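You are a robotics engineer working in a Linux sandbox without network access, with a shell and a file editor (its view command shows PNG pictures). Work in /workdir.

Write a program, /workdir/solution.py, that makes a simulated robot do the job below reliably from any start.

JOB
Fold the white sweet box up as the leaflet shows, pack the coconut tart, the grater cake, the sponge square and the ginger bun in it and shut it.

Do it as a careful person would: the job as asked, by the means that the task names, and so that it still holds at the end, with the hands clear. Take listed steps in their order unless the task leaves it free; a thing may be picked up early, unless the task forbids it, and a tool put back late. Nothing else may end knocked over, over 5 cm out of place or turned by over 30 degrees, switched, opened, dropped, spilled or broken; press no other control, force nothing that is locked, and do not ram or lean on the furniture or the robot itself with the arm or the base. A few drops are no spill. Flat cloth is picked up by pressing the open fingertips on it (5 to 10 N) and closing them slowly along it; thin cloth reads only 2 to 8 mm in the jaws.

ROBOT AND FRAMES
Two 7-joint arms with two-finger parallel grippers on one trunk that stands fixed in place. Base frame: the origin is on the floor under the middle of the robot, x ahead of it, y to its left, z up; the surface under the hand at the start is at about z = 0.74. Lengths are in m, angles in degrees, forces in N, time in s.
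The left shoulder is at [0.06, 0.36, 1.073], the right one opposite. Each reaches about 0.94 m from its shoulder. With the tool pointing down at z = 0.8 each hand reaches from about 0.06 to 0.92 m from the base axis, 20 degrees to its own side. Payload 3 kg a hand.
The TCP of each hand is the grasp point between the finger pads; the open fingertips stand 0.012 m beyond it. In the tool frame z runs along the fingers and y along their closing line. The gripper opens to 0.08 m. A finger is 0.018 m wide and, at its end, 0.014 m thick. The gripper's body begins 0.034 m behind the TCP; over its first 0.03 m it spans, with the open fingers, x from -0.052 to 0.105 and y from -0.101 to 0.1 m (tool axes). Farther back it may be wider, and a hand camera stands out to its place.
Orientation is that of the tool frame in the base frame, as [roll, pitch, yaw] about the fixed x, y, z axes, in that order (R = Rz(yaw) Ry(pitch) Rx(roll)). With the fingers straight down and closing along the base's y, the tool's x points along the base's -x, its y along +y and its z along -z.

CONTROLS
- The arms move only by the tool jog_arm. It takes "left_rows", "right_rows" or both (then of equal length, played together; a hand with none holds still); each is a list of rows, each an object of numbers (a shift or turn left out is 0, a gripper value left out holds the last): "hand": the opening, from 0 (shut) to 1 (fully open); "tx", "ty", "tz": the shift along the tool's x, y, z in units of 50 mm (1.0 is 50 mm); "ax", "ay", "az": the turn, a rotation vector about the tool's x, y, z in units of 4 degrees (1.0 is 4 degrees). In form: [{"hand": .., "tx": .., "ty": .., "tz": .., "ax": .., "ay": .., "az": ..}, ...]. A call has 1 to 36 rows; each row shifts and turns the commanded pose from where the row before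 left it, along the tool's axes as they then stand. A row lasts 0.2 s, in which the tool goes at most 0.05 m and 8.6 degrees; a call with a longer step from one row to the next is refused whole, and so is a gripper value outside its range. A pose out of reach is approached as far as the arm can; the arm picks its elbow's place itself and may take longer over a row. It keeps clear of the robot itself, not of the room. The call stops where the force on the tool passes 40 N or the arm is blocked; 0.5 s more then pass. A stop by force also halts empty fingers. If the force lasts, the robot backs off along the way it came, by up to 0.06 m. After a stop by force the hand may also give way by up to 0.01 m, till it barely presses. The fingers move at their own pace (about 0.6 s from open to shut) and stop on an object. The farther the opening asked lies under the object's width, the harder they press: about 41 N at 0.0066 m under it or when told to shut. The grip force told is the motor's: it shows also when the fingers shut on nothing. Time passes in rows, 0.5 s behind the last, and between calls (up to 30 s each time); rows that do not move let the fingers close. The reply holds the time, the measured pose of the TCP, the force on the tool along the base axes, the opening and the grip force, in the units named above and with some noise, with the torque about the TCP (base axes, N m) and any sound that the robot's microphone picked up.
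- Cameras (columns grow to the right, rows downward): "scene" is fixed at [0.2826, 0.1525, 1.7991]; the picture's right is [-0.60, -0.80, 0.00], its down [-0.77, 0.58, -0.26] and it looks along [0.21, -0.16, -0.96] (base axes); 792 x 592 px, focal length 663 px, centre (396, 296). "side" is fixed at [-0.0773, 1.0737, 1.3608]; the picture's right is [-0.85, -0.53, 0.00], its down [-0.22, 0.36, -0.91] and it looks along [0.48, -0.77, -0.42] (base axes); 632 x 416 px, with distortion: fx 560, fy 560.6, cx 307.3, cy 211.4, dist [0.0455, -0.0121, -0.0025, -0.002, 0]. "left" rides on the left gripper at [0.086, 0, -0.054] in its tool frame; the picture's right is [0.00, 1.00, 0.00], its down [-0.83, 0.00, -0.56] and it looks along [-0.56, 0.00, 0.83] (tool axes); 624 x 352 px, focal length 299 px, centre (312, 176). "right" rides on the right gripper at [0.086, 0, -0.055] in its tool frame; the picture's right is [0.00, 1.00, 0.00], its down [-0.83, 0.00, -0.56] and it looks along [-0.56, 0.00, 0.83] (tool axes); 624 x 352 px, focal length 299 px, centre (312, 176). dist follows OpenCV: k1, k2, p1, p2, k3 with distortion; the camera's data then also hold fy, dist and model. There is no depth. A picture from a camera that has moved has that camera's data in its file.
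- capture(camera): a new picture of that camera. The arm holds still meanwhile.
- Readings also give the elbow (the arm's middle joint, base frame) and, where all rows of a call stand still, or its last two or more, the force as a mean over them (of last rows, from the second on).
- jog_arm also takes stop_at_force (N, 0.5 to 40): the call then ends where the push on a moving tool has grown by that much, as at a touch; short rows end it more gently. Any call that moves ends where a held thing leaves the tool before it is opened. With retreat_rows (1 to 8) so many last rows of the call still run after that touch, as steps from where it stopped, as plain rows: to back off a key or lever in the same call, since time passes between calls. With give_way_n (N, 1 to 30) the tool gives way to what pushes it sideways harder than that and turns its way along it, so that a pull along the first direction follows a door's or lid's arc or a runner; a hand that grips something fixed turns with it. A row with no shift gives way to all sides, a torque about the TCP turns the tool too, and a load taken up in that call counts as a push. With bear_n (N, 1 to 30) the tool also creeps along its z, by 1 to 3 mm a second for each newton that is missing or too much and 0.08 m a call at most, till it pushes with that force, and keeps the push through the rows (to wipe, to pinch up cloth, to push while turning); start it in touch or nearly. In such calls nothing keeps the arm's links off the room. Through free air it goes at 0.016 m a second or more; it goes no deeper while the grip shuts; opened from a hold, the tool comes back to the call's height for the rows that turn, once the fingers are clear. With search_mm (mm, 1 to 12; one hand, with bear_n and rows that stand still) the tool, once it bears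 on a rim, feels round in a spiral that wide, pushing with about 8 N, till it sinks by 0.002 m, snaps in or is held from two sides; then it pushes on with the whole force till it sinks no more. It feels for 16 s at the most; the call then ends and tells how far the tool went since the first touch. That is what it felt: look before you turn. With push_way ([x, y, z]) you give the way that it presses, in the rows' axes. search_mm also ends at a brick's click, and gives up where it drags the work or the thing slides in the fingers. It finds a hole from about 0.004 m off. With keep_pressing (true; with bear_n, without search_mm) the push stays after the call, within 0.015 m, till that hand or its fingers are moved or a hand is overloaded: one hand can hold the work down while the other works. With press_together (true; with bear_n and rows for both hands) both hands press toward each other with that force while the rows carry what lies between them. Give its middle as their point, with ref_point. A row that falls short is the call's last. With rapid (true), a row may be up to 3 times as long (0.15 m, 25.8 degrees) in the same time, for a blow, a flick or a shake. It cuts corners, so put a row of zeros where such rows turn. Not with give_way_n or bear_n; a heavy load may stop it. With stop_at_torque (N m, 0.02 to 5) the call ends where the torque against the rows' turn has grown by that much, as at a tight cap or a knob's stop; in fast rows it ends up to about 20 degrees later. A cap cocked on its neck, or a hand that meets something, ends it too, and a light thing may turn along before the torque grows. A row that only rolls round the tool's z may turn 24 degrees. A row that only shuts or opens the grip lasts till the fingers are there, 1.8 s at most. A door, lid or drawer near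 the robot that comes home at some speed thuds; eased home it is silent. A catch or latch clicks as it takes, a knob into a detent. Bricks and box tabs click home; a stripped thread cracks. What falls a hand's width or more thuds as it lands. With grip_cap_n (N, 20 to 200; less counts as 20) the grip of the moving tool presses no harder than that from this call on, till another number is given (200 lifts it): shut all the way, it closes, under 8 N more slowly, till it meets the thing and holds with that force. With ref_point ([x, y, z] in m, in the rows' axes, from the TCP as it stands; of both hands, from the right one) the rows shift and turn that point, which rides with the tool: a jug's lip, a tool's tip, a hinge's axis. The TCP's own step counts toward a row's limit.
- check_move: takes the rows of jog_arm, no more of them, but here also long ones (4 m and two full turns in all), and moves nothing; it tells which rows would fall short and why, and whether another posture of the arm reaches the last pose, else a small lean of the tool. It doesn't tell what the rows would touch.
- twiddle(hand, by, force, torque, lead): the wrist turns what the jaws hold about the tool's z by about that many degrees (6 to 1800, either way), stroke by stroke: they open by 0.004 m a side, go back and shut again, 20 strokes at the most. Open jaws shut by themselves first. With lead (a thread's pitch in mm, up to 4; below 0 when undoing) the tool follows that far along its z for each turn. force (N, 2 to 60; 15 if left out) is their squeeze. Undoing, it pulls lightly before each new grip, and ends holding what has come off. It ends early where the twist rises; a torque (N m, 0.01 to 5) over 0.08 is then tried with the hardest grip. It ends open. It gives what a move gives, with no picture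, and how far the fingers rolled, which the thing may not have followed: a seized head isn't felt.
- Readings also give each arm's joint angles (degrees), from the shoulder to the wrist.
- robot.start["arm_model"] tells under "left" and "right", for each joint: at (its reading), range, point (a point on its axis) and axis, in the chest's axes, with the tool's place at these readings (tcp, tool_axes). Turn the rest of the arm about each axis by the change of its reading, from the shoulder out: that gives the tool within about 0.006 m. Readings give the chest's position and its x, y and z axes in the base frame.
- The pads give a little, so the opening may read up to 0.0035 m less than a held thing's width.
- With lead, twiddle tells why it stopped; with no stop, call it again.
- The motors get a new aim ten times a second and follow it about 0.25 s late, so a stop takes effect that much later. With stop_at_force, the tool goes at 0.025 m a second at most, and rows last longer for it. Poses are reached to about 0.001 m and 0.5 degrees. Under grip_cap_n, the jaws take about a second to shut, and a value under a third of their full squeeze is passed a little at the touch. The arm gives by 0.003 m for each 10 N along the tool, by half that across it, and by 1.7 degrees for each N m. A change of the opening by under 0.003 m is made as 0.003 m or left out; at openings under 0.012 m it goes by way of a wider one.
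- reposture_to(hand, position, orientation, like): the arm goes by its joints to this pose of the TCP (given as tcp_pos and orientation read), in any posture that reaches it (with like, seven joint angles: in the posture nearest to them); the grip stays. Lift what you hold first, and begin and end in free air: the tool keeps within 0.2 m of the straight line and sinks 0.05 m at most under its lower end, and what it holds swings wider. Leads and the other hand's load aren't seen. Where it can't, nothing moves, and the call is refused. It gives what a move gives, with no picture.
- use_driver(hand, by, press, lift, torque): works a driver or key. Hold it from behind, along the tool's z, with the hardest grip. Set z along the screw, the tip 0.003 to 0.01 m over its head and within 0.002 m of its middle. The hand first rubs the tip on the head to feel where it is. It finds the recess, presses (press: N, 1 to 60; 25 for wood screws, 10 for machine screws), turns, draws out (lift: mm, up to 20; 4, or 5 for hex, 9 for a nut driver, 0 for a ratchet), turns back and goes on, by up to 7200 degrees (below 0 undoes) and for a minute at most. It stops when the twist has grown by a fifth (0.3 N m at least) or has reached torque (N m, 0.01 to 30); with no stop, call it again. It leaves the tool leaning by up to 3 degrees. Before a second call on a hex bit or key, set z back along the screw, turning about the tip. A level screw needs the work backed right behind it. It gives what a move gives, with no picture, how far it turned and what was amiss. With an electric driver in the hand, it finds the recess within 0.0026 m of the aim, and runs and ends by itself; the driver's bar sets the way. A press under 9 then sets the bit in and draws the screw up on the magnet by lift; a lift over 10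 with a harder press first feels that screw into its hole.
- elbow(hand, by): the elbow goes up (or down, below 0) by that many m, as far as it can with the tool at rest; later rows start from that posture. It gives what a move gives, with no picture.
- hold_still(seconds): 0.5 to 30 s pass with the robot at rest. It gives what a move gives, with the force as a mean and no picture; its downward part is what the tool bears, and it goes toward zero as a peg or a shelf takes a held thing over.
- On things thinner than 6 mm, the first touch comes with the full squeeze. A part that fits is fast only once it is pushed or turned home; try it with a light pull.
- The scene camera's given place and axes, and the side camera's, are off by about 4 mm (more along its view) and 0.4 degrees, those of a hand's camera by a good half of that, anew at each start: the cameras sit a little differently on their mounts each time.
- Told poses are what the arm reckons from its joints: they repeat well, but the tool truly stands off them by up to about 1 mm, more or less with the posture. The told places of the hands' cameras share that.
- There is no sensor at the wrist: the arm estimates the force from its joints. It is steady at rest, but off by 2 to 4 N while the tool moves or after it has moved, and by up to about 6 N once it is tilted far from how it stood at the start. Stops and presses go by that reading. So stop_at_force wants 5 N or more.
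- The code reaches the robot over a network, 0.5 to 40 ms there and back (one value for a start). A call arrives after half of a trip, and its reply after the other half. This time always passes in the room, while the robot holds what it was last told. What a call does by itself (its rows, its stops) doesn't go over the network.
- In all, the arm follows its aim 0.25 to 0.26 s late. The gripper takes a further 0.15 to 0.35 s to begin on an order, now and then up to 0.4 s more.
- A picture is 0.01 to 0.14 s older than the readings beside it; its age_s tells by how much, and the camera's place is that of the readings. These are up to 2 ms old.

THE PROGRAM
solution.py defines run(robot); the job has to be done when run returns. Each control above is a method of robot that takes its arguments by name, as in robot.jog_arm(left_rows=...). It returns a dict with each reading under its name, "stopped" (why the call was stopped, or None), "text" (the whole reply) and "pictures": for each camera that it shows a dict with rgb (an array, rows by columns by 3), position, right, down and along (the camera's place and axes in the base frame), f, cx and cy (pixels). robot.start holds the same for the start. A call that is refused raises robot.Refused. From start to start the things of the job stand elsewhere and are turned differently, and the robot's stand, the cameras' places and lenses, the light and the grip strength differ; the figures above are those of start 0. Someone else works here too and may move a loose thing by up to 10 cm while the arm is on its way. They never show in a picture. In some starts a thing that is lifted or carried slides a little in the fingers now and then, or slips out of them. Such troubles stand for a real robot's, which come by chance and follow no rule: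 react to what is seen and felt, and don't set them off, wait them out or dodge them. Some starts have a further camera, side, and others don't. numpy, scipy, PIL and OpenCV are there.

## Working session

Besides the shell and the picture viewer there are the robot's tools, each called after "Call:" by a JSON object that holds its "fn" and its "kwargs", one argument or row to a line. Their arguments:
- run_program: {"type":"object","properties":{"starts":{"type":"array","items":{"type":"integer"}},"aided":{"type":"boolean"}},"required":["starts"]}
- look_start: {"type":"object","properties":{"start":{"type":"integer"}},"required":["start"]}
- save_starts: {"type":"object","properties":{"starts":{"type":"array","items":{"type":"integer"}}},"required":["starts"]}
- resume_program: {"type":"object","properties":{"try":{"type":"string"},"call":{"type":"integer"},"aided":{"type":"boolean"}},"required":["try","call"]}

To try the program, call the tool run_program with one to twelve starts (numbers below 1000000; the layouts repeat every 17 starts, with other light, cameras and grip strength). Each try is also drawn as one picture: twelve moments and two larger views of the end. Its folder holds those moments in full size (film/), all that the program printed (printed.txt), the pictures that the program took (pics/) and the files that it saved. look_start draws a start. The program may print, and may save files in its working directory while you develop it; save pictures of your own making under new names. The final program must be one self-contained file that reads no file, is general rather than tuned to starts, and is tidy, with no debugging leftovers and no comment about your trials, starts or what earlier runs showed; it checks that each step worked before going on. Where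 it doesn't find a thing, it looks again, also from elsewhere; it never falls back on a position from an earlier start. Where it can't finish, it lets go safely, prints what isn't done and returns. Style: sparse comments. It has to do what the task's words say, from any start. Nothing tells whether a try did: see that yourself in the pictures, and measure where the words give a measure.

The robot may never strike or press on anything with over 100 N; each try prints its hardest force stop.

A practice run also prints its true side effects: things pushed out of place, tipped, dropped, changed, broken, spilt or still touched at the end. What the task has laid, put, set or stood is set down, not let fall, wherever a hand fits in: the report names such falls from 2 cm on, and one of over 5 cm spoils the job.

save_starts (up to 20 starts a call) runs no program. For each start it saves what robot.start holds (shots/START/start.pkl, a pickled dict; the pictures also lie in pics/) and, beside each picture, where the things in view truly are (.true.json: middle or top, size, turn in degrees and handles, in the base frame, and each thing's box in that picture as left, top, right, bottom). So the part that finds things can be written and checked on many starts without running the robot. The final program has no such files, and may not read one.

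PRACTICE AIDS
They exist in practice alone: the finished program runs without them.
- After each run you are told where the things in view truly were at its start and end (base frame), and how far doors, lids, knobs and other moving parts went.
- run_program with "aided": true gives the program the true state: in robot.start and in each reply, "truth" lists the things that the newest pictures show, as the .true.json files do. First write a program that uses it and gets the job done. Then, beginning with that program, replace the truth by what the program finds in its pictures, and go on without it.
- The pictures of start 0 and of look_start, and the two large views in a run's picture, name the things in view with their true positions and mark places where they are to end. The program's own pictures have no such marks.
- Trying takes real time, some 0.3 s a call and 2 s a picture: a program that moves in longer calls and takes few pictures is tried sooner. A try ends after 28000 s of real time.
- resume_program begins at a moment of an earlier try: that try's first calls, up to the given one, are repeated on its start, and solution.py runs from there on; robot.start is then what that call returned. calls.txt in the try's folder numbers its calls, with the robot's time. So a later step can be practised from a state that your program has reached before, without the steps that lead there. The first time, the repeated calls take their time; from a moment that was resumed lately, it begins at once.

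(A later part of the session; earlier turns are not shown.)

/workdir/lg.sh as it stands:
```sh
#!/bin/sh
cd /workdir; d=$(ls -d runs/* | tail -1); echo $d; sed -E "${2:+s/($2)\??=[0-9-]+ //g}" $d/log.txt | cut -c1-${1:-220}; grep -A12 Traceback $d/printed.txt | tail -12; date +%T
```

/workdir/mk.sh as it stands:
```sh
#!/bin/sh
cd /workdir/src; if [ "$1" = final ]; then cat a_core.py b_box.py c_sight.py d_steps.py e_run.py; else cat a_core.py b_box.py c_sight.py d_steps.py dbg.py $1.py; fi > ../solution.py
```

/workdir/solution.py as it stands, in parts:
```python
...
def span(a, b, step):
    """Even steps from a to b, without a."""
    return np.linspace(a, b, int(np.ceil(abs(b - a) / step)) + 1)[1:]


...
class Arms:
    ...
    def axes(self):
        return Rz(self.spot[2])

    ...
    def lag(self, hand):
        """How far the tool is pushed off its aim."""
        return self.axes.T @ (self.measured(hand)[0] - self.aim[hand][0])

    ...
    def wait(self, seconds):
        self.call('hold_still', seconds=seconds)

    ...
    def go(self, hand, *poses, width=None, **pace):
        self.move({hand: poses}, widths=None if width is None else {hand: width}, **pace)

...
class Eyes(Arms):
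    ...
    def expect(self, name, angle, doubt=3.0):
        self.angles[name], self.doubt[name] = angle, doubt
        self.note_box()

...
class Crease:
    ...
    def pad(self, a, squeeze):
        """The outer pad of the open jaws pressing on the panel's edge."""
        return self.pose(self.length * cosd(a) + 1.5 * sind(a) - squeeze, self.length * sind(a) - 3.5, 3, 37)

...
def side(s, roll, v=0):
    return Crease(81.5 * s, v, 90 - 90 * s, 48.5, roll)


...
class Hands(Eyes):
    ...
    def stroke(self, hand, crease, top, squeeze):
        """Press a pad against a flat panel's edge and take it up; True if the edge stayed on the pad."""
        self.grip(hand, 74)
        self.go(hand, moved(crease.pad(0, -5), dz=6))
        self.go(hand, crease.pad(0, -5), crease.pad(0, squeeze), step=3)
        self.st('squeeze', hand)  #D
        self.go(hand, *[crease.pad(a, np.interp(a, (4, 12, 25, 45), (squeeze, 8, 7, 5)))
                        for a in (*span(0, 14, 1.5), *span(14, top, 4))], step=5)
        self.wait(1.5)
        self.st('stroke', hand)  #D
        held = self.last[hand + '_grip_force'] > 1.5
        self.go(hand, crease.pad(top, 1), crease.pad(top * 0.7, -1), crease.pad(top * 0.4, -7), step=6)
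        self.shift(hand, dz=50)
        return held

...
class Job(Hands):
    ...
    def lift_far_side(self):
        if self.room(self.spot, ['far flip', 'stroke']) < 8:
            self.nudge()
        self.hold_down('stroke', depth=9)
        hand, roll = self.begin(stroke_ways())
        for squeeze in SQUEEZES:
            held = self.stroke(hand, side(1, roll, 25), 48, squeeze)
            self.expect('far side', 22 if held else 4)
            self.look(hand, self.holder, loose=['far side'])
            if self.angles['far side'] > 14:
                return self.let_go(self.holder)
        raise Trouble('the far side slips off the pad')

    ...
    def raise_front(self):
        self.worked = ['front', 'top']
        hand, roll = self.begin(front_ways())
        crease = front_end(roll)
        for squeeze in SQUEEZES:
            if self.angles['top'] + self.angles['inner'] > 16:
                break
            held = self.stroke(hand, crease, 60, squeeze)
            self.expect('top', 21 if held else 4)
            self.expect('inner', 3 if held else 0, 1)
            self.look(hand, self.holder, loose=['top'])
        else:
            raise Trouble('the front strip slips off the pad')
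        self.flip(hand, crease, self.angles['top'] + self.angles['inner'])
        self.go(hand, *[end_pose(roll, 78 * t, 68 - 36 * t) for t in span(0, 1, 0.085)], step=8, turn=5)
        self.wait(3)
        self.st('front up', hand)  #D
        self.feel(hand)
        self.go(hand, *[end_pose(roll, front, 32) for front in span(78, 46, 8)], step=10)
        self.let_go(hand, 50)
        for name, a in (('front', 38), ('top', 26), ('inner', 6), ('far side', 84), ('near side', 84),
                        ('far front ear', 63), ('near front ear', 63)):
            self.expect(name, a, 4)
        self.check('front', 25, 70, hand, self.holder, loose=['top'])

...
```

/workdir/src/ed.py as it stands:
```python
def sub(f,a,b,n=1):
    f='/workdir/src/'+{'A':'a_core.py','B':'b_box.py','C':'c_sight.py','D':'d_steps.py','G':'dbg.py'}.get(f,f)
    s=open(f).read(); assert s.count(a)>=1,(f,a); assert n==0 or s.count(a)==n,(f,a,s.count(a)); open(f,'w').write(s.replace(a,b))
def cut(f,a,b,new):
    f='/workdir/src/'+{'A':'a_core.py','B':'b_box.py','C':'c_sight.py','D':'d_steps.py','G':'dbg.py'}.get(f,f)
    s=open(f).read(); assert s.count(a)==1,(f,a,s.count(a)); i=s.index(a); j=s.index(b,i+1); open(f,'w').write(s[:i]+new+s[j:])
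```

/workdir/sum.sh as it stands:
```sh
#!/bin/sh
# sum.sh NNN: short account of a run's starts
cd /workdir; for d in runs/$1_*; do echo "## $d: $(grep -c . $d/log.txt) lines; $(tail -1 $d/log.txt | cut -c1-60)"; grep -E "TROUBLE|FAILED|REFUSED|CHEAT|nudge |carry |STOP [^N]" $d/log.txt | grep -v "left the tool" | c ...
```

```bash
cd /workdir; ./lg.sh 200 'LS|RS|RB|LB|RF|LF'; grep -h -E " (squeeze|stroke) " runs/104_*/log.txt runs/101_*/log.txt | sed -E 's/ (RB|LB|RF|LF|LS)\??=[0-9-]+//g' | cut -c1-130
```

```text
runs/108_start6
251 plan r 180 room 30
254 look rl d1 sh0.88 [561. 270. -20.] err[-0.  -0.9 -0.1]  0.3s
257 free r[  -0. -156.   15.] e[-0.4  0.4  3.4] w73.9/0 box[-0.3  0.9  2. ] 0 t0
258 squeeze r[   1. -150.   15.] e[ 0.5 -3.7  3.1] w74.9/4 box[-0.3  0.9  2. ] 0 t0
259 a14 r[   1. -147.   22.] e[ 1.  -4.8 -3. ] w75.2/6 FW=3 box[-0.4  4.   2. ] 0 t0
260 a21 6.0 r[   1. -146.   29.] e[ 0.8 -3.7 -1.9] w75.2/5 FW=4 WT=5 IW=4 box[-0.4  4.   1. ] 0 t0
261 a29 4.5 r[   1. -145.   36.] e[ 0.9 -3.5 -2.1] w75.2/5 FW=5 WT=7 IW=7 box[-0.4  4.   1. ] 0 t0
262 a37 3.2 r[   1. -142.   42.] e[ 0.9 -3.4 -1.4] w75.2/6 FW=5 WT=11 IW=10 box[-0.4  4.   1. ] 0 t0
263 a44 2.0 r[   1. -139.   48.] e[ 1.  -3.2 -0.5] w75.2/5 FW=4 WT=16 IW=15 box[0.6 4.4 1. ] 0 t0
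264 a52 1.0 r[   1. -134.   53.] e[ 0.8 -2.5 -0.1] w74.9/4 FW=2 WT=27 IW=15 box[0.6 4.4 1. ] 0 t0
265 a60 0.7 r[   1. -128.   58.] e[ 1.  -1.6  0.5] w74.6/3 WT=39 IW=15 box[0.6 4.4 1. ] 0 t0
266 stroke r[   1. -128.   58.] e[ 1.  -1.7  0.5] w74.6/4 WT=39 IW=15 box[0.6 4.4 1. ] 0 t0
269 rest r[   0. -155.   83.] e[ 0.  -0.4 -0.2] w73.9/0 WT=17 box[0.6 4.4 1. ] 0 t0
13:56:28
52 squeeze l[92. 25. 14.] e[ 3.7 -0.3  2.4] w75.0/4  box[-0.4  0.7  1. ] -0 t0
54 stroke l[73. 25. 48.] e[-0.4  0.2  0.5] w74.1/0 RS=4 box[-1.9  2.3  1. ] 1 t0
61 squeeze l[91. 25. 14.] e[4.7 0.4 2.4] w75.6/5 RS=4 box[-0.9  1.9  1. ] 0 t0
63 stroke l[76. 26. 49.] e[2.1 0.9 1.1] w74.7/3 RS=49 box[-0.9  1.9  1. ] 0 t0
52 squeeze l[93. 25. 15.] e[4.5 0.3 2.6] w75.1/4  box[-0.3  0.6  1. ] -0 t0
54 stroke l[73. 25. 47.] e[-0.3 -0.1 -0.9] w74.0/0 RS=8 box[-2.1  1.9  1. ] 1 t0
61 squeeze l[92. 26. 15.] e[5.6 0.6 2.6] w75.4/6 RS=8 box[-0.5  2.   1. ] 0 t0
63 stroke l[75. 26. 47.] e[ 1.5  1.  -1.2] w74.5/2 RS=52 box[-0.5  2.   1. ] 0 t0
263 squeeze r[   0. -151.   14.] e[ 0.3 -4.   2.4] w75.0/4 RS?=86 box[-0.4  1.7  2. ] 0 t0
265 stroke r[   1. -124.   60.] e[ 1.4 -2.   2.8] w74.5/2 WT=45 IW=15 RS?=86 box[0.7 3.6 1. ] 0 t0
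50 squeeze l[93. 25. 14.] e[4.2 0.2 2.4] w75.4/4  box[-0.1  0.3  1. ] -0 t0
52 stroke l[73. 25. 49.] e[-0.3 -0.1  0.7] w74.0/0 RS=4 box[-0.8 -0.3  1. ] 1 t0
59 squeeze l[92. 25. 14.] e[ 5.  -0.4  2.6] w75.8/6 RS=7 box[-0.6 -0.1  1. ] 0 t0
61 stroke l[75. 25. 48.] e[1.3 0.  0. ] w74.7/2 RS=50 box[-1.3  0.7  1. ] 0 t0
258 squeeze r[   1. -151.   15.] e[ 0.9 -4.3  2.7] w75.8/4 RS?=86 box[-0.8  0.8  2. ] -0 t0
260 stroke r[   1. -125.   60.] e[ 1.3 -3.1  2.2] w75.4/3 RS?=86 WT=43 IW=16 box[0.3 2.7 1. ] -0 t0
51 squeeze l[92. 26. 14.] e[3.6 0.9 2.5] w74.9/3  box[-0.7  0.8  1. ] -0 t0
53 stroke l[74. 25. 48.] e[0.6 0.3 0.1] w74.1/0  box[-4.   2.3  1. ] 1 t0
60 squeeze l[92. 25. 15.] e[4.9 0.5 2.6] w75.2/5  box[-1.   2.3  1. ] 0 t0
62 stroke l[74. 25. 48.] e[0.5 0.  0. ] w74.1/0 RS=3 box[-2.3  2.6  1. ] 0 t0
69 squeeze l[93. 25. 15.] e[ 2.9 -0.3  2.7] w74.5/1 RS=3 box[-0.8  2.2  1. ] -0 t0
71 stroke l[77. 25. 49.] e[2.8 0.2 0.7] w74.5/3 RS=48 box[-1.3  3.1  1. ] -0 t0
305 squeeze r[   1. -151.   14.] e[ 0.8 -4.   2.4] w75.2/4 RS?=86 box[0.5 1.4 2. ] 0 t0
307 stroke r[   1. -124.   59.] e[ 0.6 -2.2  1.5] w74.9/2 RS?=86 WT=45 IW=16 box[1.6 3.4 1. ] 0 t0
40 squeeze l[92. 25. 14.] e[3.7 0.3 2.1] w75.2/4  box[-0.4  0.4  1. ] 0 t0
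42 stroke l[74. 25. 48.] e[ 0.2 -0.  -0.2] w73.9/0 RS=7 box[-2.3  1.6  1. ] 0 t0
49 squeeze l[91. 26. 14.] e[4.7 1.1 2.4] w75.2/5 RS=7 box[-0.9  0.8  1. ] 1 t0
51 stroke l[75. 25. 47.] e[ 1.6  0.2 -0.7] w74.6/2 RS=49 box[-1.8  1.9  2. ] 1 t0
257 squeeze r[   1. -150.   15.] e[ 0.8 -3.7  3. ] w75.2/5 RS?=85 box[-0.3  0.7  2. ] 0 t0
259 stroke r[   1. -124.   59.] e[ 1.3 -2.2  1.9] w74.9/4 WT=27 IW=33 RS?=85 box[0.6 4.2 1. ] 0 t0
51 squeeze l[92. 25. 14.] e[3.4 0.3 2.4] w75.9/4  box[-1.1  1.3  1. ] -0 t0
53 stroke l[74. 25. 48.] e[-0.  -0.2  0.1] w73.9/0 RS=4 box[-1.1  1.3  1. ] 1 t0
60 squeeze l[91. 26. 14.] e[4.2 0.9 2.4] w76.3/5 RS=4 box[-1.7  2.4  1. ] 0 t0
62 stroke l[76. 26. 49.] e[1.9 1.2 0.9] w75.0/2 RS=49 box[-1.7  2.4  1. ] 0 t0
261 squeeze r[   1. -151.   15.] e[ 1.3 -3.9  2.7] w75.7/5 RS?=85 box[-0.1  1.8  1. ] -0 t0
263 stroke r[   2. -124.   60.] e[ 1.5 -2.3  2.8] w75.2/4 RS?=85 IW=16 WT=44 box[0.1 3.8 1. ] -0 t0
50 squeeze l[93. 26. 14.] e[4.  0.9 2.4] w75.0/4  box[0.1 1.3 1. ] 0 t0
52 stroke l[73. 25. 48.] e[-0.3 -0.1  0.3] w73.9/0  box[-1.8  2.4  1. ] 0 t0
59 squeeze l[92. 27. 15.] e[4.9 2.2 2.8] w75.5/6  box[-0.7  1.3  1. ] 1 t0
61 stroke l[74. 25. 48.] e[0.  0.3 0.4] w73.9/0  box[-0.7  1.3  1. ] 1 t0
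68 squeeze l[92. 25. 15.] e[2.7 0.4 2.7] w74.8/3 RS=2 box[-0.5  1.9  1. ] 0 t0
70 stroke l[77. 27. 50.] e[3.2 2.  1.6] w74.8/3 RS=46 box[-1.5  2.   1. ] 0 t0
258 squeeze r[   0. -151.   14.] e[ 0.5 -4.3  2.1] w74.8/4 RS?=86 box[-0.1  0.9  2. ] 0 t0
260 stroke r[   0. -124.   58.] e[ 0.5 -2.   0.6] w73.9/2 RS?=86 FW=2 WT=43 IW=16 box[1.  3.9 1. ] 0 t0
52 squeeze l[92. 26. 14.] e[3.1 1.1 2.4] w75.3/3  box[-0.7  0.6  1. ] -0 t0
54 stroke l[74. 26. 48.] e[0.1 0.6 0. ] w74.1/0 RS=2 box[-3.1  2.   1. ] 1 t0
61 squeeze l[91. 25. 14.] e[4.6 0.5 2.5] w75.6/5 RS=2 box[-0.9  2.   1. ] 0 t0
63 stroke l[76. 26. 49.] e[2.4 1.1 0.7] w75.0/3 RS=47 box[-1.2  3.   1. ] 0 t0
50 squeeze l[92. 26. 14.] e[3.1 1.4 2.2] w75.4/5  box[-0.3  1.5  1. ] -0 t0
52 stroke l[74. 25. 48.] e[ 0.1 -0.2  0.4] w74.1/0 RS=2 box[-1.3  1.6  1. ] 1 t0
59 squeeze l[91. 26. 14.] e[4.4 1.  2.4] w75.4/5 RS=3 box[-0.5  2.6  1. ] 0 t0
61 stroke l[76. 27. 49.] e[2.5 1.6 0.8] w74.9/2 RS=48 box[-1.5  2.7  1. ] 0 t0
249 squeeze r[   0. -151.   15.] e[ 0.3 -4.1  2.7] w75.7/4 RS?=86 box[-0.6  0.6  2. ] -0 t0
251 stroke r[   1. -124.   60.] e[ 1.2 -2.6  2.6] w75.1/3 RS?=86 WT=44 IW=15 box[0.5 3.5 1. ] -0 t0
50 squeeze l[93. 25. 15.] e[4.1 0.3 2.6] w75.2/4  box[-0.3  0.5  1. ] -0 t0
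52 stroke l[74. 25. 48.] e[ 0.5 -0.1  0.1] w74.0/0 RS=4 box[-1.7  0.6  1. ] 1 t0
59 squeeze l[93. 25. 15.] e[5.9 0.3 2.6] w75.6/5 RS=4 box[0.3 0.3 1. ] 0 t0
61 stroke l[77. 26. 49.] e[3.2 1.2 0.6] w75.1/3 RS=48 box[-1.1  0.4  1. ] 0 t0
50 squeeze l[92. 26. 14.] e[3.6 0.6 2. ] w75.2/5  box[-0.4  1.4  1. ] 0 t0
52 stroke l[74. 25. 48.] e[-0.1  0.   0.2] w73.9/0 RS=4 box[-1.5  2.2  1. ] 0 t0
59 squeeze l[92. 26. 14.] e[4.9 0.8 2. ] w75.2/6 RS=4 box[-0.9  3.1  1. ] 1 t0
61 stroke l[75. 26. 48.] e[1.5 1.  0.5] w74.6/3 RS=50 box[-0.9  3.1  1. ] 1 t0
253 squeeze r[   1. -150.   14.] e[ 1.  -3.7  2.5] w74.6/4 RS?=86 box[0.4 1.1 2. ] -1 t0
255 stroke r[   1. -124.   59.] e[ 1.2 -2.7  1.9] w74.2/4 RS?=86 WT=42 IW=16 box[0.5 4.1 1. ] 0 t0
61 squeeze l[93. 25. 14.] e[4.2 0.2 2.5] w74.9/4  box[-0.4  1.1  1. ] 0 t0
63 stroke l[74. 25. 48.] e[ 0.  -0.1 -0. ] w72.7/0 RS=2 box[-0.8  2.4  1. ] 0 t0
70 squeeze l[92. 26. 14.] e[5.8 0.9 2.5] w75.1/5 RS=3 box[-0.7  2.2  1. ] -0 t0
72 stroke l[77. 27. 49.] e[3.2 2.2 1.1] w74.2/2 RS=48 box[-1.6  2.6  1. ] 1 t0
259 squeeze r[   1. -151.   14.] e[ 1.2 -4.1  2.2] w76.0/5 RS?=86 box[-0.4  0.6  2. ] 0 t0
261 stroke r[   0. -122.   57.] e[ 0.2  0.2 -0. ] w73.8/0 RS?=86 WT=4 box[0.7 3.5 2. ] 0 t0
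268 squeeze r[   1. -150.   14.] e[ 1.2 -5.5  2.1] w76.3/7 RS?=86 WT=5 box[0.4 1.1 2. ] 0 t0
270 stroke r[   1. -123.   58.] e[ 1.2 -1.3  1.1] w74.5/2 RS?=86 FW=2 WT=46 IW=16 box[0.4 1.1 1. ] 0 t0
```

```bash
cd /workdir; PYTHONPATH=src python - <<'E'
from ed import *
cut('D',"        self.go(hand, *[crease.pad(a, np.interp(a, (4, 12, 25, 45)","        self.wait(1.5)",
"""        self.go(hand, *[crease.pad(a, np.interp(a, (4, 12), (squeeze, 8))) for a in span(0, 14, 1.5)], step=5)
        squeeze = 8
        for a in span(14, top, 8):
            squeeze += np.clip(2.2 - self.lag(hand) @ crease.axes[:, 0], -2, 1)
            self.go(hand, crease.pad(a - 4, squeeze), crease.pad(a, squeeze), step=5)
""")
sub('D',"self.go(hand, crease.pad(top, 1), crease.pad(top * 0.7, -1)","self.go(hand, crease.pad(top, min(squeeze, 1)), crease.pad(top * 0.7, -1)")
sub('D',"held = self.stroke(hand, crease, 60, squeeze)","held = self.stroke(hand, crease, 68, squeeze)")
sub('D',"held = self.stroke(hand, side(1, roll, 25), 48, squeeze)","held = self.stroke(hand, side(1, roll, 25), 53, squeeze)")
sub('D',"self.expect('inner', 3 if held else 0, 1)","self.expect('inner', 1 if held else 0, 1)")
E
./mk.sh t_all; echo TRIES=3 >> solution.py
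```

```text
(no output)
```

Call:
{"fn": "run_program", "kwargs": {
  "starts": [1,6,12,13,14,15,16,7,4],
  "aided": true
}}

```text
start 1: the program ran to its end; ended at 1163 s after 852 calls; force stops 0; side effects: none; picture: runs/109_start1/film.png
truly, at the start (base frame, m): white sweet box middle [0.382, 0.224, 0.741], turned -16.0 degrees; coconut tart middle [0.568, -0.017, 0.762], turned -162.0 degrees; white sweet box inside top [0.383, 0.226, 0.743], turned -16.0 degrees; grater cake middle [0.593, -0.095, 0.762], turned -158.0 degrees; sponge square middle [0.619, -0.173, 0.762], turned -167.0 degrees; ginger bun middle [0.644, -0.251, 0.762], turned -162.0 degrees; leaflet middle [0.752, 0.352, 0.873], turned -87.0 degrees; white sweet box right back ear middle [0.514, 0.302, 0.741], turned to 0.0 degrees (shut 90.0, open 0.0); cooling board middle [0.606, -0.134, 0.746], turned -162.0 degrees; white sweet box right lid wing middle [0.534, 0.41, 0.741], turned to 0.0 degrees (shut 90.0, open 0.0); white sweet box right side middle [0.485, 0.195, 0.741], turned to 0.0 degrees (shut 90.0, open 0.0); white sweet box back wall middle [0.412, 0.331, 0.741], turned to -0.0 degrees (shut 90.0, open 0.0); white sweet box lid middle [0.441, 0.433, 0.741], turned to 0.0 degrees (shut 90.0, open 0.0); white sweet box lid flap middle [0.468, 0.531, 0.741], turned to 0.0 degrees (shut 90.0, open 0.0); white sweet box right front ear middle [0.454, 0.087, 0.741], turned to -0.0 degrees (shut 90.0, open 0.0); white sweet box left lid wing middle [0.349, 0.462, 0.741], turned to 0.0 degrees (shut 90.0, open 0.0)
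truly, at the end (base frame, m): white sweet box middle [0.494, 0.122, 0.741], turned 8.0 degrees; coconut tart middle [0.525, 0.164, 0.753], turned -110.0 degrees; white sweet box inside top [0.494, 0.124, 0.743], turned 8.0 degrees; grater cake middle [0.453, 0.155, 0.753], turned -37.0 degrees; sponge square middle [0.533, 0.096, 0.753], turned -37.0 degrees; ginger bun middle [0.644, -0.251, 0.762], turned -162.0 degrees; white sweet box lid flap middle [0.469, 0.302, 0.924], turned to 100.3 degrees (shut 90.0, open 0.0); white sweet box right lid wing middle [0.559, 0.281, 0.857], turned to 60.9 degrees (shut 90.0, open 0.0); white sweet box lid middle [0.472, 0.282, 0.846], turned to 19.3 degrees (shut 90.0, open 0.0)
truly, parts that move: white sweet box right back ear turns from 90 (shut) to 0 (open) degrees: 0 at the start, -38 to 154.9 on the way, 88.3 at the end; white sweet box right lid wing turns from 90 (shut) to 0 (open) degrees: 0 at the start, 0 to 121.2 on the way, 60.9 at the end; white sweet box right side turns from 90 (shut) to 0 (open) degrees: 0 at the start, 0 to 151 on the way, 88.9 at the end; white sweet box back wall turns from 90 (shut) to 0 (open) degrees: -0 at the start, -1 to 42.8 on the way, 42.2 at the end; white sweet box lid turns from 90 (shut) to 0 (open) degrees: 0 at the start, -6 to 42.9 on the way, 19.3 at the end; white sweet box lid flap turns from 90 (shut) to 0 (open) degrees: 0 at the start, -13.6 to 172 on the way, 100.3 at the end; white sweet box right front ear turns from 90 (shut) to 0 (open) degrees: -0 at the start, -37.6 to 107.8 on the way, 89.6 at the end; white sweet box left lid wing turns from 90 (shut) to 0 (open) degrees: 0 at the start, 0 to 121.2 on the way, 61 at the end
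pack: the ginger bun does not stay put
pack: the ginger bun does not stay put
pack: the ginger bun does not stay put
Not done: pack ginger bun, fold_lid_in, shut_lid

start 6: the program ran to its end; ended at 965 s after 675 calls; force stops 0; side effects: none; picture: runs/109_start6/film.png
truly, at the start (base frame, m): white sweet box middle [0.603, 0.341, 0.741], turned 6.0 degrees; coconut tart middle [0.766, 0.051, 0.762], turned 108.0 degrees; white sweet box inside top [0.603, 0.343, 0.743], turned 6.0 degrees; grater cake middle [0.688, 0.025, 0.762], turned 112.0 degrees; sponge square middle [0.61, 0.0, 0.762], turned 103.0 degrees; ginger bun middle [0.532, -0.026, 0.762], turned 108.0 degrees; white sweet box left side middle [0.498, 0.33, 0.741], turned to 0.0 degrees (shut 90.0, open 0.0); white sweet box left back ear middle [0.487, 0.441, 0.741], turned to 0.0 degrees (shut 90.0, open 0.0); white sweet box left front ear middle [0.509, 0.218, 0.741], turned to -0.0 degrees (shut 90.0, open 0.0); cooling board middle [0.649, 0.013, 0.746], turned 108.0 degrees; white sweet box back wall middle [0.592, 0.452, 0.741], turned to -0.0 degrees (shut 90.0, open 0.0); white sweet box front wall middle [0.615, 0.231, 0.741], turned to -0.0 degrees (shut 90.0, open 0.0); white sweet box wall top middle [0.618, 0.203, 0.741], turned to -0.0 degrees (shut 90.0, open 0.0); white sweet box inner wall middle [0.62, 0.175, 0.741], turned to 0.0 degrees (shut 90.0, open 0.0); white sweet box left lid wing middle [0.485, 0.551, 0.741], turned to 0.0 degrees (shut 90.0, open 0.0); white sweet box right side middle [0.709, 0.352, 0.741], turned to 0.0 degrees (shut 90.0, open 0.0)
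truly, at the end (base frame, m): white sweet box middle [0.593, 0.151, 0.741], turned 20.0 degrees; coconut tart middle [0.613, 0.198, 0.753], turned 173.0 degrees; white sweet box inside top [0.593, 0.153, 0.743], turned 20.0 degrees; grater cake middle [0.548, 0.173, 0.753], turned -115.0 degrees; sponge square middle [0.636, 0.13, 0.753], turned -111.0 degrees; ginger bun middle [0.573, 0.109, 0.753], turned 173.0 degrees
truly, parts that move: white sweet box left side turns from 90 (shut) to 0 (open) degrees: 0 at the start, 0 to 150.1 on the way, 89.4 at the end; white sweet box left back ear turns from 90 (shut) to 0 (open) degrees: 0 at the start, -34.7 to 154.7 on the way, 90 at the end; white sweet box left front ear turns from 90 (shut) to 0 (open) degrees: -0 at the start, -34.2 to 107.7 on the way, 89.6 at the end; white sweet box back wall turns from 90 (shut) to 0 (open) degrees: -0 at the start, -1.2 to 90.5 on the way, 90.5 at the end; white sweet box front wall turns from 90 (shut) to 0 (open) degrees: -0 at the start, -0.2 to 90.5 on the way, 89.5 at the end; white sweet box wall top turns from 90 (shut) to 0 (open) degrees: -0 at the start, -0.1 to 97.8 on the way, 79.7 at the end; white sweet box inner wall turns from 90 (shut) to 0 (open) degrees: 0 at the start, 0 to 109.7 on the way, 99.3 at the end; white sweet box left lid wing turns from 90 (shut) to 0 (open) degrees: 0 at the start, 0 to 121 on the way, 87.8 at the end
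fold_lid_parts: a pose was out of reach
Done.

start 12: the program ran to its end; ended at 922 s after 679 calls; force stops 0; side effects: none; picture: runs/109_start12/film.png
truly, at the start (base frame, m): white sweet box middle [0.57, 0.195, 0.741], turned 19.0 degrees; coconut tart middle [0.632, -0.202, 0.762], turned 55.0 degrees; white sweet box inside top [0.569, 0.197, 0.743], turned 19.0 degrees; grater cake middle [0.565, -0.155, 0.762], turned 59.0 degrees; sponge square middle [0.498, -0.108, 0.762], turned 50.0 degrees; ginger bun middle [0.43, -0.061, 0.762], turned 55.0 degrees; white sweet box back wall middle [0.533, 0.3, 0.741], turned to -0.0 degrees (shut 90.0, open 0.0); white sweet box right side middle [0.67, 0.23, 0.741], turned to 0.0 degrees (shut 90.0, open 0.0); white sweet box right back ear middle [0.633, 0.335, 0.741], turned to 0.0 degrees (shut 90.0, open 0.0); white sweet box left side middle [0.47, 0.16, 0.741], turned to 0.0 degrees (shut 90.0, open 0.0); white sweet box front wall middle [0.607, 0.09, 0.741], turned to -0.0 degrees (shut 90.0, open 0.0); white sweet box left back ear middle [0.433, 0.265, 0.741], turned to 0.0 degrees (shut 90.0, open 0.0); white sweet box right front ear middle [0.707, 0.124, 0.741], turned to -0.0 degrees (shut 90.0, open 0.0); white sweet box wall top middle [0.616, 0.064, 0.741], turned to -0.0 degrees (shut 90.0, open 0.0); white sweet box left front ear middle [0.507, 0.054, 0.741], turned to -0.0 degrees (shut 90.0, open 0.0); white sweet box lid middle [0.498, 0.4, 0.741], turned to 0.0 degrees (shut 90.0, open 0.0)
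truly, at the end (base frame, m): white sweet box middle [0.561, 0.117, 0.741], turned 20.0 degrees; coconut tart middle [0.581, 0.165, 0.753], turned 121.0 degrees; white sweet box inside top [0.561, 0.118, 0.743], turned 20.0 degrees; grater cake middle [0.514, 0.14, 0.753], turned 155.0 degrees; sponge square middle [0.605, 0.097, 0.753], turned 65.0 degrees; ginger bun middle [0.541, 0.075, 0.753], turned 121.0 degrees
truly, parts that move: white sweet box back wall turns from 90 (shut) to 0 (open) degrees: -0 at the start, -1 to 90.4 on the way, 90.4 at the end; white sweet box right side turns from 90 (shut) to 0 (open) degrees: 0 at the start, -0.1 to 148.8 on the way, 89.3 at the end; white sweet box right back ear turns from 90 (shut) to 0 (open) degrees: 0 at the start, -29.8 to 154.4 on the way, 89.1 at the end; white sweet box left side turns from 90 (shut) to 0 (open) degrees: 0 at the start, -0.1 to 150.2 on the way, 89.3 at the end; white sweet box front wall turns from 90 (shut) to 0 (open) degrees: -0 at the start, -0.4 to 90.5 on the way, 89.5 at the end; white sweet box left back ear turns from 90 (shut) to 0 (open) degrees: 0 at the start, -35.3 to 154.7 on the way, 90 at the end; white sweet box right front ear turns from 90 (shut) to 0 (open) degrees: -0 at the start, -29.2 to 108 on the way, 89.6 at the end; white sweet box wall top turns from 90 (shut) to 0 (open) degrees: -0 at the start, -0.1 to 98.4 on the way, 83.2 at the end
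Done.

start 13: the program ran to its end; ended at 887 s after 642 calls; force stops 0; side effects: none; picture: runs/109_start13/film.png
truly, at the start (base frame, m): white sweet box middle [0.597, 0.219, 0.741], turned 11.0 degrees; coconut tart middle [0.592, -0.166, 0.762], turned -83.0 degrees; white sweet box inside top [0.597, 0.22, 0.743], turned 11.0 degrees; grater cake middle [0.674, -0.156, 0.762], turned -79.0 degrees; sponge square middle [0.755, -0.147, 0.762], turned -88.0 degrees; ginger bun middle [0.837, -0.137, 0.762], turned -83.0 degrees; white sweet box left side middle [0.493, 0.198, 0.741], turned to 0.0 degrees (shut 90.0, open 0.0); white sweet box left back ear middle [0.472, 0.307, 0.741], turned to 0.0 degrees (shut 90.0, open 0.0); cooling board middle [0.715, -0.152, 0.746], turned -83.0 degrees; white sweet box back wall middle [0.576, 0.328, 0.741], turned to -0.0 degrees (shut 90.0, open 0.0); white sweet box left front ear middle [0.515, 0.088, 0.741], turned to -0.0 degrees (shut 90.0, open 0.0); white sweet box left lid wing middle [0.46, 0.416, 0.741], turned to 0.0 degrees (shut 90.0, open 0.0); white sweet box front wall middle [0.619, 0.11, 0.741], turned to -0.0 degrees (shut 90.0, open 0.0); white sweet box inner wall middle [0.63, 0.055, 0.741], turned to 0.0 degrees (shut 90.0, open 0.0); white sweet box wall top middle [0.624, 0.082, 0.741], turned to -0.0 degrees (shut 90.0, open 0.0); white sweet box lid middle [0.555, 0.432, 0.741], turned to 0.0 degrees (shut 90.0, open 0.0)
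truly, at the end (base frame, m): white sweet box middle [0.562, 0.116, 0.741], turned 20.0 degrees; coconut tart middle [0.581, 0.162, 0.753], turned -18.0 degrees; white sweet box inside top [0.561, 0.117, 0.743], turned 20.0 degrees; grater cake middle [0.517, 0.136, 0.753], turned 65.0 degrees; sponge square middle [0.606, 0.097, 0.753], turned 67.0 degrees; ginger bun middle [0.541, 0.072, 0.753], turned 165.0 degrees
truly, parts that move: white sweet box left side turns from 90 (shut) to 0 (open) degrees: 0 at the start, -0.1 to 149.3 on the way, 89.3 at the end; white sweet box left back ear turns from 90 (shut) to 0 (open) degrees: 0 at the start, -32 to 155.2 on the way, 90 at the end; white sweet box back wall turns from 90 (shut) to 0 (open) degrees: -0 at the start, -0.8 to 90.3 on the way, 90.3 at the end; white sweet box left front ear turns from 90 (shut) to 0 (open) degrees: -0 at the start, -31.5 to 107.8 on the way, 89.6 at the end; white sweet box left lid wing turns from 90 (shut) to 0 (open) degrees: 0 at the start, 0 to 121.3 on the way, 87.8 at the end; white sweet box front wall turns from 90 (shut) to 0 (open) degrees: -0 at the start, -0.2 to 90.5 on the way, 89.5 at the end; white sweet box inner wall turns from 90 (shut) to 0 (open) degrees: 0 at the start, 0 to 110.5 on the way, 97.3 at the end; white sweet box wall top turns from 90 (shut) to 0 (open) degrees: -0 at the start, -0.1 to 97.1 on the way, 81.8 at the end
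Done.

start 14: the program ran to its end; ended at 942 s after 696 calls; force stops 0; side effects: none; picture: runs/109_start14/film.png
truly, at the start (base frame, m): white sweet box middle [0.564, 0.172, 0.741], turned 41.0 degrees; coconut tart middle [0.489, -0.227, 0.762], turned -61.0 degrees; white sweet box inside top [0.563, 0.173, 0.743], turned 41.0 degrees; grater cake middle [0.561, -0.188, 0.762], turned -57.0 degrees; sponge square middle [0.633, -0.148, 0.762], turned -66.0 degrees; ginger bun middle [0.705, -0.108, 0.762], turned -61.0 degrees; cooling board middle [0.597, -0.168, 0.746], turned -61.0 degrees; white sweet box right front ear middle [0.718, 0.156, 0.741], turned to -0.0 degrees (shut 90.0, open 0.0); white sweet box front wall middle [0.637, 0.087, 0.741], turned to -0.0 degrees (shut 90.0, open 0.0); white sweet box right side middle [0.644, 0.241, 0.741], turned to -0.0 degrees (shut 90.0, open 0.0); white sweet box wall top middle [0.655, 0.066, 0.741], turned to -0.0 degrees (shut 90.0, open 0.0); leaflet middle [0.892, 0.222, 0.873], turned -89.0 degrees; white sweet box inner wall middle [0.673, 0.045, 0.741], turned to 0.0 degrees (shut 90.0, open 0.0); white sweet box left front ear middle [0.557, 0.017, 0.741], turned to -0.0 degrees (shut 90.0, open 0.0); white sweet box left side middle [0.484, 0.102, 0.741], turned to 0.0 degrees (shut 90.0, open 0.0); white sweet box right back ear middle [0.572, 0.325, 0.741], turned to 0.0 degrees (shut 90.0, open 0.0)
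truly, at the end (base frame, m): white sweet box middle [0.561, 0.116, 0.741], turned 20.0 degrees; coconut tart middle [0.582, 0.163, 0.753], turned -36.0 degrees; white sweet box inside top [0.561, 0.118, 0.743], turned 20.0 degrees; grater cake middle [0.518, 0.139, 0.753], turned 65.0 degrees; sponge square middle [0.605, 0.097, 0.753], turned 65.0 degrees; ginger bun middle [0.542, 0.074, 0.753], turned 5.0 degrees
truly, parts that move: white sweet box right front ear turns from 90 (shut) to 0 (open) degrees: -0 at the start, -30 to 108.1 on the way, 89.6 at the end; white sweet box front wall turns from 90 (shut) to 0 (open) degrees: -0 at the start, -0.2 to 90.5 on the way, 89.5 at the end; white sweet box right side turns from 90 (shut) to 0 (open) degrees: -0 at the start, -0 to 149 on the way, 89.3 at the end; white sweet box wall top turns from 90 (shut) to 0 (open) degrees: -0 at the start, -0.1 to 98.3 on the way, 82.5 at the end; white sweet box inner wall turns from 90 (shut) to 0 (open) degrees: 0 at the start, -0.6 to 109.2 on the way, 96.6 at the end; white sweet box left front ear turns from 90 (shut) to 0 (open) degrees: -0 at the start, -33.4 to 107.8 on the way, 89.6 at the end; white sweet box left side turns from 90 (shut) to 0 (open) degrees: 0 at the start, -0.1 to 149.9 on the way, 89.3 at the end; white sweet box right back ear turns from 90 (shut) to 0 (open) degrees: 0 at the start, -30.5 to 154.5 on the way, 89.2 at the end
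Done.

start 15: the program ran to its end; ended at 1040 s after 771 calls; force stops 0; side effects: none; picture: runs/109_start15/film.png
truly, at the start (base frame, m): white sweet box middle [0.601, 0.178, 0.741], turned -2.0 degrees; coconut tart middle [0.558, -0.089, 0.762], turned -103.0 degrees; white sweet box inside top [0.601, 0.18, 0.743], turned -2.0 degrees; grater cake middle [0.638, -0.107, 0.762], turned -99.0 degrees; sponge square middle [0.718, -0.125, 0.762], turned -108.0 degrees; ginger bun middle [0.798, -0.143, 0.762], turned -103.0 degrees; white sweet box left side middle [0.495, 0.181, 0.741], turned to 0.0 degrees (shut 90.0, open 0.0); cooling board middle [0.678, -0.116, 0.746], turned -103.0 degrees; white sweet box left front ear middle [0.492, 0.069, 0.741], turned to -0.0 degrees (shut 90.0, open 0.0); white sweet box left back ear middle [0.498, 0.292, 0.741], turned to 0.0 degrees (shut 90.0, open 0.0); white sweet box front wall middle [0.598, 0.067, 0.741], turned to -0.0 degrees (shut 90.0, open 0.0); white sweet box back wall middle [0.604, 0.29, 0.741], turned to -0.0 degrees (shut 90.0, open 0.0); white sweet box wall top middle [0.597, 0.039, 0.741], turned to -0.0 degrees (shut 90.0, open 0.0); white sweet box inner wall middle [0.596, 0.012, 0.741], turned to 0.0 degrees (shut 90.0, open 0.0); white sweet box right side middle [0.707, 0.175, 0.741], turned to 0.0 degrees (shut 90.0, open 0.0); white sweet box left lid wing middle [0.512, 0.402, 0.741], turned to 0.0 degrees (shut 90.0, open 0.0)
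truly, at the end (base frame, m): white sweet box middle [0.561, 0.117, 0.741], turned 20.0 degrees; coconut tart middle [0.581, 0.163, 0.753], turned -37.0 degrees; white sweet box inside top [0.561, 0.119, 0.743], turned 20.0 degrees; grater cake middle [0.517, 0.139, 0.753], turned 66.0 degrees; sponge square middle [0.605, 0.097, 0.753], turned 65.0 degrees; ginger bun middle [0.541, 0.075, 0.753], turned -81.0 degrees
truly, parts that move: white sweet box left side turns from 90 (shut) to 0 (open) degrees: 0 at the start, -0.1 to 150.1 on the way, 89.3 at the end; white sweet box left front ear turns from 90 (shut) to 0 (open) degrees: -0 at the start, -34.3 to 107.9 on the way, 89.6 at the end; white sweet box left back ear turns from 90 (shut) to 0 (open) degrees: 0 at the start, -34.8 to 154.3 on the way, 90 at the end; white sweet box front wall turns from 90 (shut) to 0 (open) degrees: -0 at the start, -0.2 to 90.3 on the way, 89.5 at the end; white sweet box back wall turns from 90 (shut) to 0 (open) degrees: -0 at the start, -1.1 to 90.5 on the way, 90.5 at the end; white sweet box wall top turns from 90 (shut) to 0 (open) degrees: -0 at the start, -0.1 to 97.8 on the way, 80.9 at the end; white sweet box inner wall turns from 90 (shut) to 0 (open) degrees: 0 at the start, 0 to 109.4 on the way, 98.2 at the end; white sweet box right side turns from 90 (shut) to 0 (open) degrees: 0 at the start, 0 to 148.7 on the way, 89.2 at the end
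fold_side: the far side slips off the pad
Done.

start 16: the program ran to its end; ended at 905 s after 649 calls; force stops 0; side effects: sweet gizzada broken; picture: runs/109_start16/film.png
truly, at the start (base frame, m): white sweet box middle [0.609, 0.234, 0.741], turned -19.0 degrees; coconut tart middle [0.732, -0.286, 0.762], turned -14.0 degrees; white sweet box inside top [0.61, 0.236, 0.743], turned -19.0 degrees; grater cake middle [0.752, -0.207, 0.762], turned -10.0 degrees; sponge square middle [0.772, -0.127, 0.762], turned -19.0 degrees; ginger bun middle [0.792, -0.048, 0.762], turned -14.0 degrees; white sweet box left front ear middle [0.472, 0.163, 0.741], turned to -0.0 degrees (shut 90.0, open 0.0); white sweet box front wall middle [0.572, 0.129, 0.741], turned to -0.0 degrees (shut 90.0, open 0.0); white sweet box wall top middle [0.563, 0.103, 0.741], turned to -0.0 degrees (shut 90.0, open 0.0); white sweet box left side middle [0.509, 0.269, 0.741], turned to 0.0 degrees (shut 90.0, open 0.0); white sweet box inner wall middle [0.554, 0.077, 0.741], turned to 0.0 degrees (shut 90.0, open 0.0); white sweet box right front ear middle [0.672, 0.093, 0.741], turned to -0.0 degrees (shut 90.0, open 0.0); white sweet box left back ear middle [0.545, 0.374, 0.741], turned to 0.0 degrees (shut 90.0, open 0.0); white sweet box right side middle [0.709, 0.199, 0.741], turned to 0.0 degrees (shut 90.0, open 0.0); white sweet box back wall middle [0.646, 0.339, 0.741], turned to -0.0 degrees (shut 90.0, open 0.0); white sweet box right back ear middle [0.746, 0.304, 0.741], turned to 0.0 degrees (shut 90.0, open 0.0)
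truly, at the end (base frame, m): white sweet box middle [0.593, 0.116, 0.741], turned 9.0 degrees; coconut tart middle [0.62, 0.158, 0.753], turned 40.0 degrees; white sweet box inside top [0.592, 0.117, 0.743], turned 9.0 degrees; grater cake middle [0.55, 0.146, 0.753], turned 144.0 degrees; sponge square middle [0.629, 0.089, 0.753], turned 144.0 degrees; ginger bun middle [0.564, 0.078, 0.753], turned 41.0 degrees
truly, parts that move: white sweet box left front ear turns from 90 (shut) to 0 (open) degrees: -0 at the start, -33.5 to 113.5 on the way, 89.6 at the end; white sweet box front wall turns from 90 (shut) to 0 (open) degrees: -0 at the start, -0.2 to 90.5 on the way, 89.5 at the end; white sweet box wall top turns from 90 (shut) to 0 (open) degrees: -0 at the start, -0.1 to 97.2 on the way, 80.9 at the end; white sweet box left side turns from 90 (shut) to 0 (open) degrees: 0 at the start, -0.1 to 149.9 on the way, 89.4 at the end; white sweet box inner wall turns from 90 (shut) to 0 (open) degrees: 0 at the start, 0 to 101.8 on the way, 98.2 at the end; white sweet box right front ear turns from 90 (shut) to 0 (open) degrees: -0 at the start, -25.4 to 115.5 on the way, 89.6 at the end; white sweet box left back ear turns from 90 (shut) to 0 (open) degrees: 0 at the start, -34 to 155 on the way, 90 at the end; white sweet box right side turns from 90 (shut) to 0 (open) degrees: 0 at the start, 0 to 147.2 on the way, 88.8 at the end
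Done.

start 7: the program ran to its end; ended at 1015 s after 729 calls; force stops 0; side effects: none; picture: runs/109_start7/film.png
truly, at the start (base frame, m): white sweet box middle [0.593, 0.156, 0.741], turned 24.0 degrees; coconut tart middle [0.559, -0.189, 0.762], turned -154.0 degrees; white sweet box inside top [0.592, 0.157, 0.743], turned 24.0 degrees; grater cake middle [0.594, -0.263, 0.762], turned -150.0 degrees; sponge square middle [0.63, -0.337, 0.762], turned -159.0 degrees; ginger bun middle [0.665, -0.411, 0.762], turned -154.0 degrees; cooling board middle [0.612, -0.3, 0.746], turned -154.0 degrees; white sweet box front wall middle [0.637, 0.054, 0.741], turned to -0.0 degrees (shut 90.0, open 0.0); white sweet box wall top middle [0.648, 0.028, 0.741], turned to -0.0 degrees (shut 90.0, open 0.0); white sweet box right side middle [0.69, 0.198, 0.741], turned to 0.0 degrees (shut 90.0, open 0.0); leaflet middle [0.87, 0.169, 0.873], turned -83.0 degrees; white sweet box right front ear middle [0.735, 0.095, 0.741], turned to -0.0 degrees (shut 90.0, open 0.0); white sweet box inner wall middle [0.659, 0.003, 0.741], turned to 0.0 degrees (shut 90.0, open 0.0); white sweet box left side middle [0.496, 0.113, 0.741], turned to 0.0 degrees (shut 90.0, open 0.0); white sweet box left front ear middle [0.541, 0.01, 0.741], turned to -0.0 degrees (shut 90.0, open 0.0); white sweet box back wall middle [0.548, 0.258, 0.741], turned to -0.0 degrees (shut 90.0, open 0.0)
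truly, at the end (base frame, m): white sweet box middle [0.56, 0.16, 0.741], turned 1.0 degrees; coconut tart middle [0.594, 0.197, 0.753], turned -108.0 degrees; white sweet box inside top [0.56, 0.162, 0.743], turned 1.0 degrees; grater cake middle [0.525, 0.197, 0.753], turned -44.0 degrees; sponge square middle [0.596, 0.126, 0.753], turned -134.0 degrees; ginger bun middle [0.527, 0.126, 0.753], turned -108.0 degrees
truly, parts that move: white sweet box front wall turns from 90 (shut) to 0 (open) degrees: -0 at the start, -0.2 to 90.4 on the way, 89.4 at the end; white sweet box wall top turns from 90 (shut) to 0 (open) degrees: -0 at the start, -0.2 to 97.4 on the way, 85 at the end; white sweet box right side turns from 90 (shut) to 0 (open) degrees: 0 at the start, 0 to 148.6 on the way, 89.3 at the end; white sweet box right front ear turns from 90 (shut) to 0 (open) degrees: -0 at the start, -28.2 to 107.9 on the way, 89.6 at the end; white sweet box inner wall turns from 90 (shut) to 0 (open) degrees: 0 at the start, 0 to 102.6 on the way, 94.1 at the end; white sweet box left side turns from 90 (shut) to 0 (open) degrees: 0 at the start, -0.1 to 150.3 on the way, 89.3 at the end; white sweet box left front ear turns from 90 (shut) to 0 (open) degrees: -0 at the start, -35.2 to 107.7 on the way, 89.6 at the end; white sweet box back wall turns from 90 (shut) to 0 (open) degrees: -0 at the start, -1.9 to 90.3 on the way, 90.3 at the end
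fold_side: the near side rests at 1 degrees
pack: a pose was out of reach
Done.

start 4: the program ran to its end; ended at 981 s after 707 calls; force stops 1, the hardest at 40 N; side effects: none; picture: runs/109_start4/film.png
truly, at the start (base frame, m): white sweet box middle [0.65, 0.253, 0.741], turned 14.0 degrees; coconut tart middle [0.616, -0.118, 0.762], turned 177.0 degrees; white sweet box inside top [0.65, 0.254, 0.743], turned 14.0 degrees; grater cake middle [0.612, -0.2, 0.762], turned -179.0 degrees; sponge square middle [0.607, -0.282, 0.762], turned 172.0 degrees; ginger bun middle [0.602, -0.364, 0.762], turned 177.0 degrees; cooling board middle [0.609, -0.241, 0.746], turned 177.0 degrees; white sweet box left front ear middle [0.574, 0.118, 0.741], turned to -0.0 degrees (shut 90.0, open 0.0); white sweet box left side middle [0.547, 0.227, 0.741], turned to 0.0 degrees (shut 90.0, open 0.0); white sweet box front wall middle [0.677, 0.144, 0.741], turned to -0.0 degrees (shut 90.0, open 0.0); white sweet box wall top middle [0.683, 0.117, 0.741], turned to -0.0 degrees (shut 90.0, open 0.0); white sweet box inner wall middle [0.69, 0.091, 0.741], turned to 0.0 degrees (shut 90.0, open 0.0); white sweet box left back ear middle [0.521, 0.335, 0.741], turned to 0.0 degrees (shut 90.0, open 0.0); white sweet box right front ear middle [0.78, 0.168, 0.741], turned to -0.0 degrees (shut 90.0, open 0.0); white sweet box back wall middle [0.624, 0.361, 0.741], turned to -0.0 degrees (shut 90.0, open 0.0); white sweet box right side middle [0.754, 0.278, 0.741], turned to 0.0 degrees (shut 90.0, open 0.0)
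truly, at the end (base frame, m): white sweet box middle [0.565, 0.195, 0.741], turned 4.0 degrees; coconut tart middle [0.598, 0.233, 0.753], turned -134.0 degrees; white sweet box inside top [0.565, 0.197, 0.743], turned 4.0 degrees; grater cake middle [0.528, 0.231, 0.753], turned -41.0 degrees; sponge square middle [0.603, 0.164, 0.753], turned -41.0 degrees; ginger bun middle [0.534, 0.16, 0.753], turned -134.0 degrees
truly, parts that move: white sweet box left front ear turns from 90 (shut) to 0 (open) degrees: -0 at the start, -40.3 to 108.2 on the way, 89.6 at the end; white sweet box left side turns from 90 (shut) to 0 (open) degrees: 0 at the start, -0.1 to 151.7 on the way, 89.3 at the end; white sweet box front wall turns from 90 (shut) to 0 (open) degrees: -0 at the start, -0.2 to 90.1 on the way, 89.5 at the end; white sweet box wall top turns from 90 (shut) to 0 (open) degrees: -0 at the start, -0.1 to 97.9 on the way, 80.9 at the end; white sweet box inner wall turns from 90 (shut) to 0 (open) degrees: 0 at the start, 0 to 109 on the way, 98.2 at the end; white sweet box left back ear turns from 90 (shut) to 0 (open) degrees: 0 at the start, -40.8 to 154.7 on the way, 90 at the end; white sweet box right front ear turns from 90 (shut) to 0 (open) degrees: -0 at the start, -24.8 to 107.9 on the way, 89.6 at the end; white sweet box back wall turns from 90 (shut) to 0 (open) degrees: -0 at the start, -1.2 to 90.5 on the way, 90.5 at the end
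fold_side: stopped in row 2 (right hand): the force on the tool passed its limit at 40 N (the readings are from after the stop); the commanded pose is now the measured one
Done.
```

```bash
cd /workdir; ./sum.sh 109
```

```text
## runs/109_start1: 368 lines; END t=1162 pics 230
143 carry [376.9 224.9 -14. ] [464. 235.  16.]
203 carry [461.2 234.8  15.6] [432. 165. -20.]
410 carry [432.5 168.5 -20.6] [511. 265.  14.]
540 carry [511.9 266.8  14.3] [496. 120.   8.]
718 TROUBLE the ginger bun does not stay put
785 TROUBLE the ginger bun does not stay put
849 TROUBLE the ginger bun does not stay put
## runs/109_start12: 268 lines; END t=922 pics 147
38 nudge 0 55
353 carry [519.1 176.9  17.3] [575. 195.   2.]
474 carry [573.  194.5   2.9] [560. 120.  20.]
## runs/109_start13: 256 lines; END t=887 pics 141
215 carry [597.4 218.3  11.5] [560. 200.   4.]
440 carry [564.3 199.5   3. ] [560. 120.  20.]
## runs/109_start14: 269 lines; END t=942 pics 149
137 carry [562.8 169.1  41.5] [560. 200.   4.]
499 carry [564.  204.3   3.4] [560. 120.  20.]
## runs/109_start15: 294 lines; END t=1040 pics 162
159 TROUBLE the far side slips off the pad
338 carry [588.5 179.7   3.7] [560. 235.   4.]
572 carry [561.3 234.3   4.8] [560. 120.  20.]
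## runs/109_start16: 262 lines; END t=905 pics 141
96 carry [604.2 231.5 -18.5] [624. 200.  -8.]
438 carry [629.  201.5  -8.9] [592. 120.   8.]
## runs/109_start4: 275 lines; END t=981 pics 148
22 nudge 0 30
61 jog_arm TEXT [] STOP stopped in row 2 (right hand): the force on the tool passed its limit at 40 N (the readings are from after the stop); the commanded pose is now th
61 TROUBLE stopped in row 2 (right hand): the force on the tool passed its limit at 40 N (the readings are from after the stop); the commanded pose is now the measured on
282 carry [615.7 247.4  15.5] [560. 200.   4.]
## runs/109_start6: 272 lines; END t=965 pics 142
207 carry [599.6 339.8   6.2] [560. 270. -20.]
349 TROUBLE a pose was out of reach
447 carry [563.8 260.6 -21.1] [592. 155.  20.]
## runs/109_start7: 290 lines; END t=1015 pics 159
38 nudge 0 55
106 carry [537.8 134.6  22.2] [560. 165.   4.]
148 TROUBLE the near side rests at 1 degrees
596 TROUBLE a pose was out of reach
14:17:01
```

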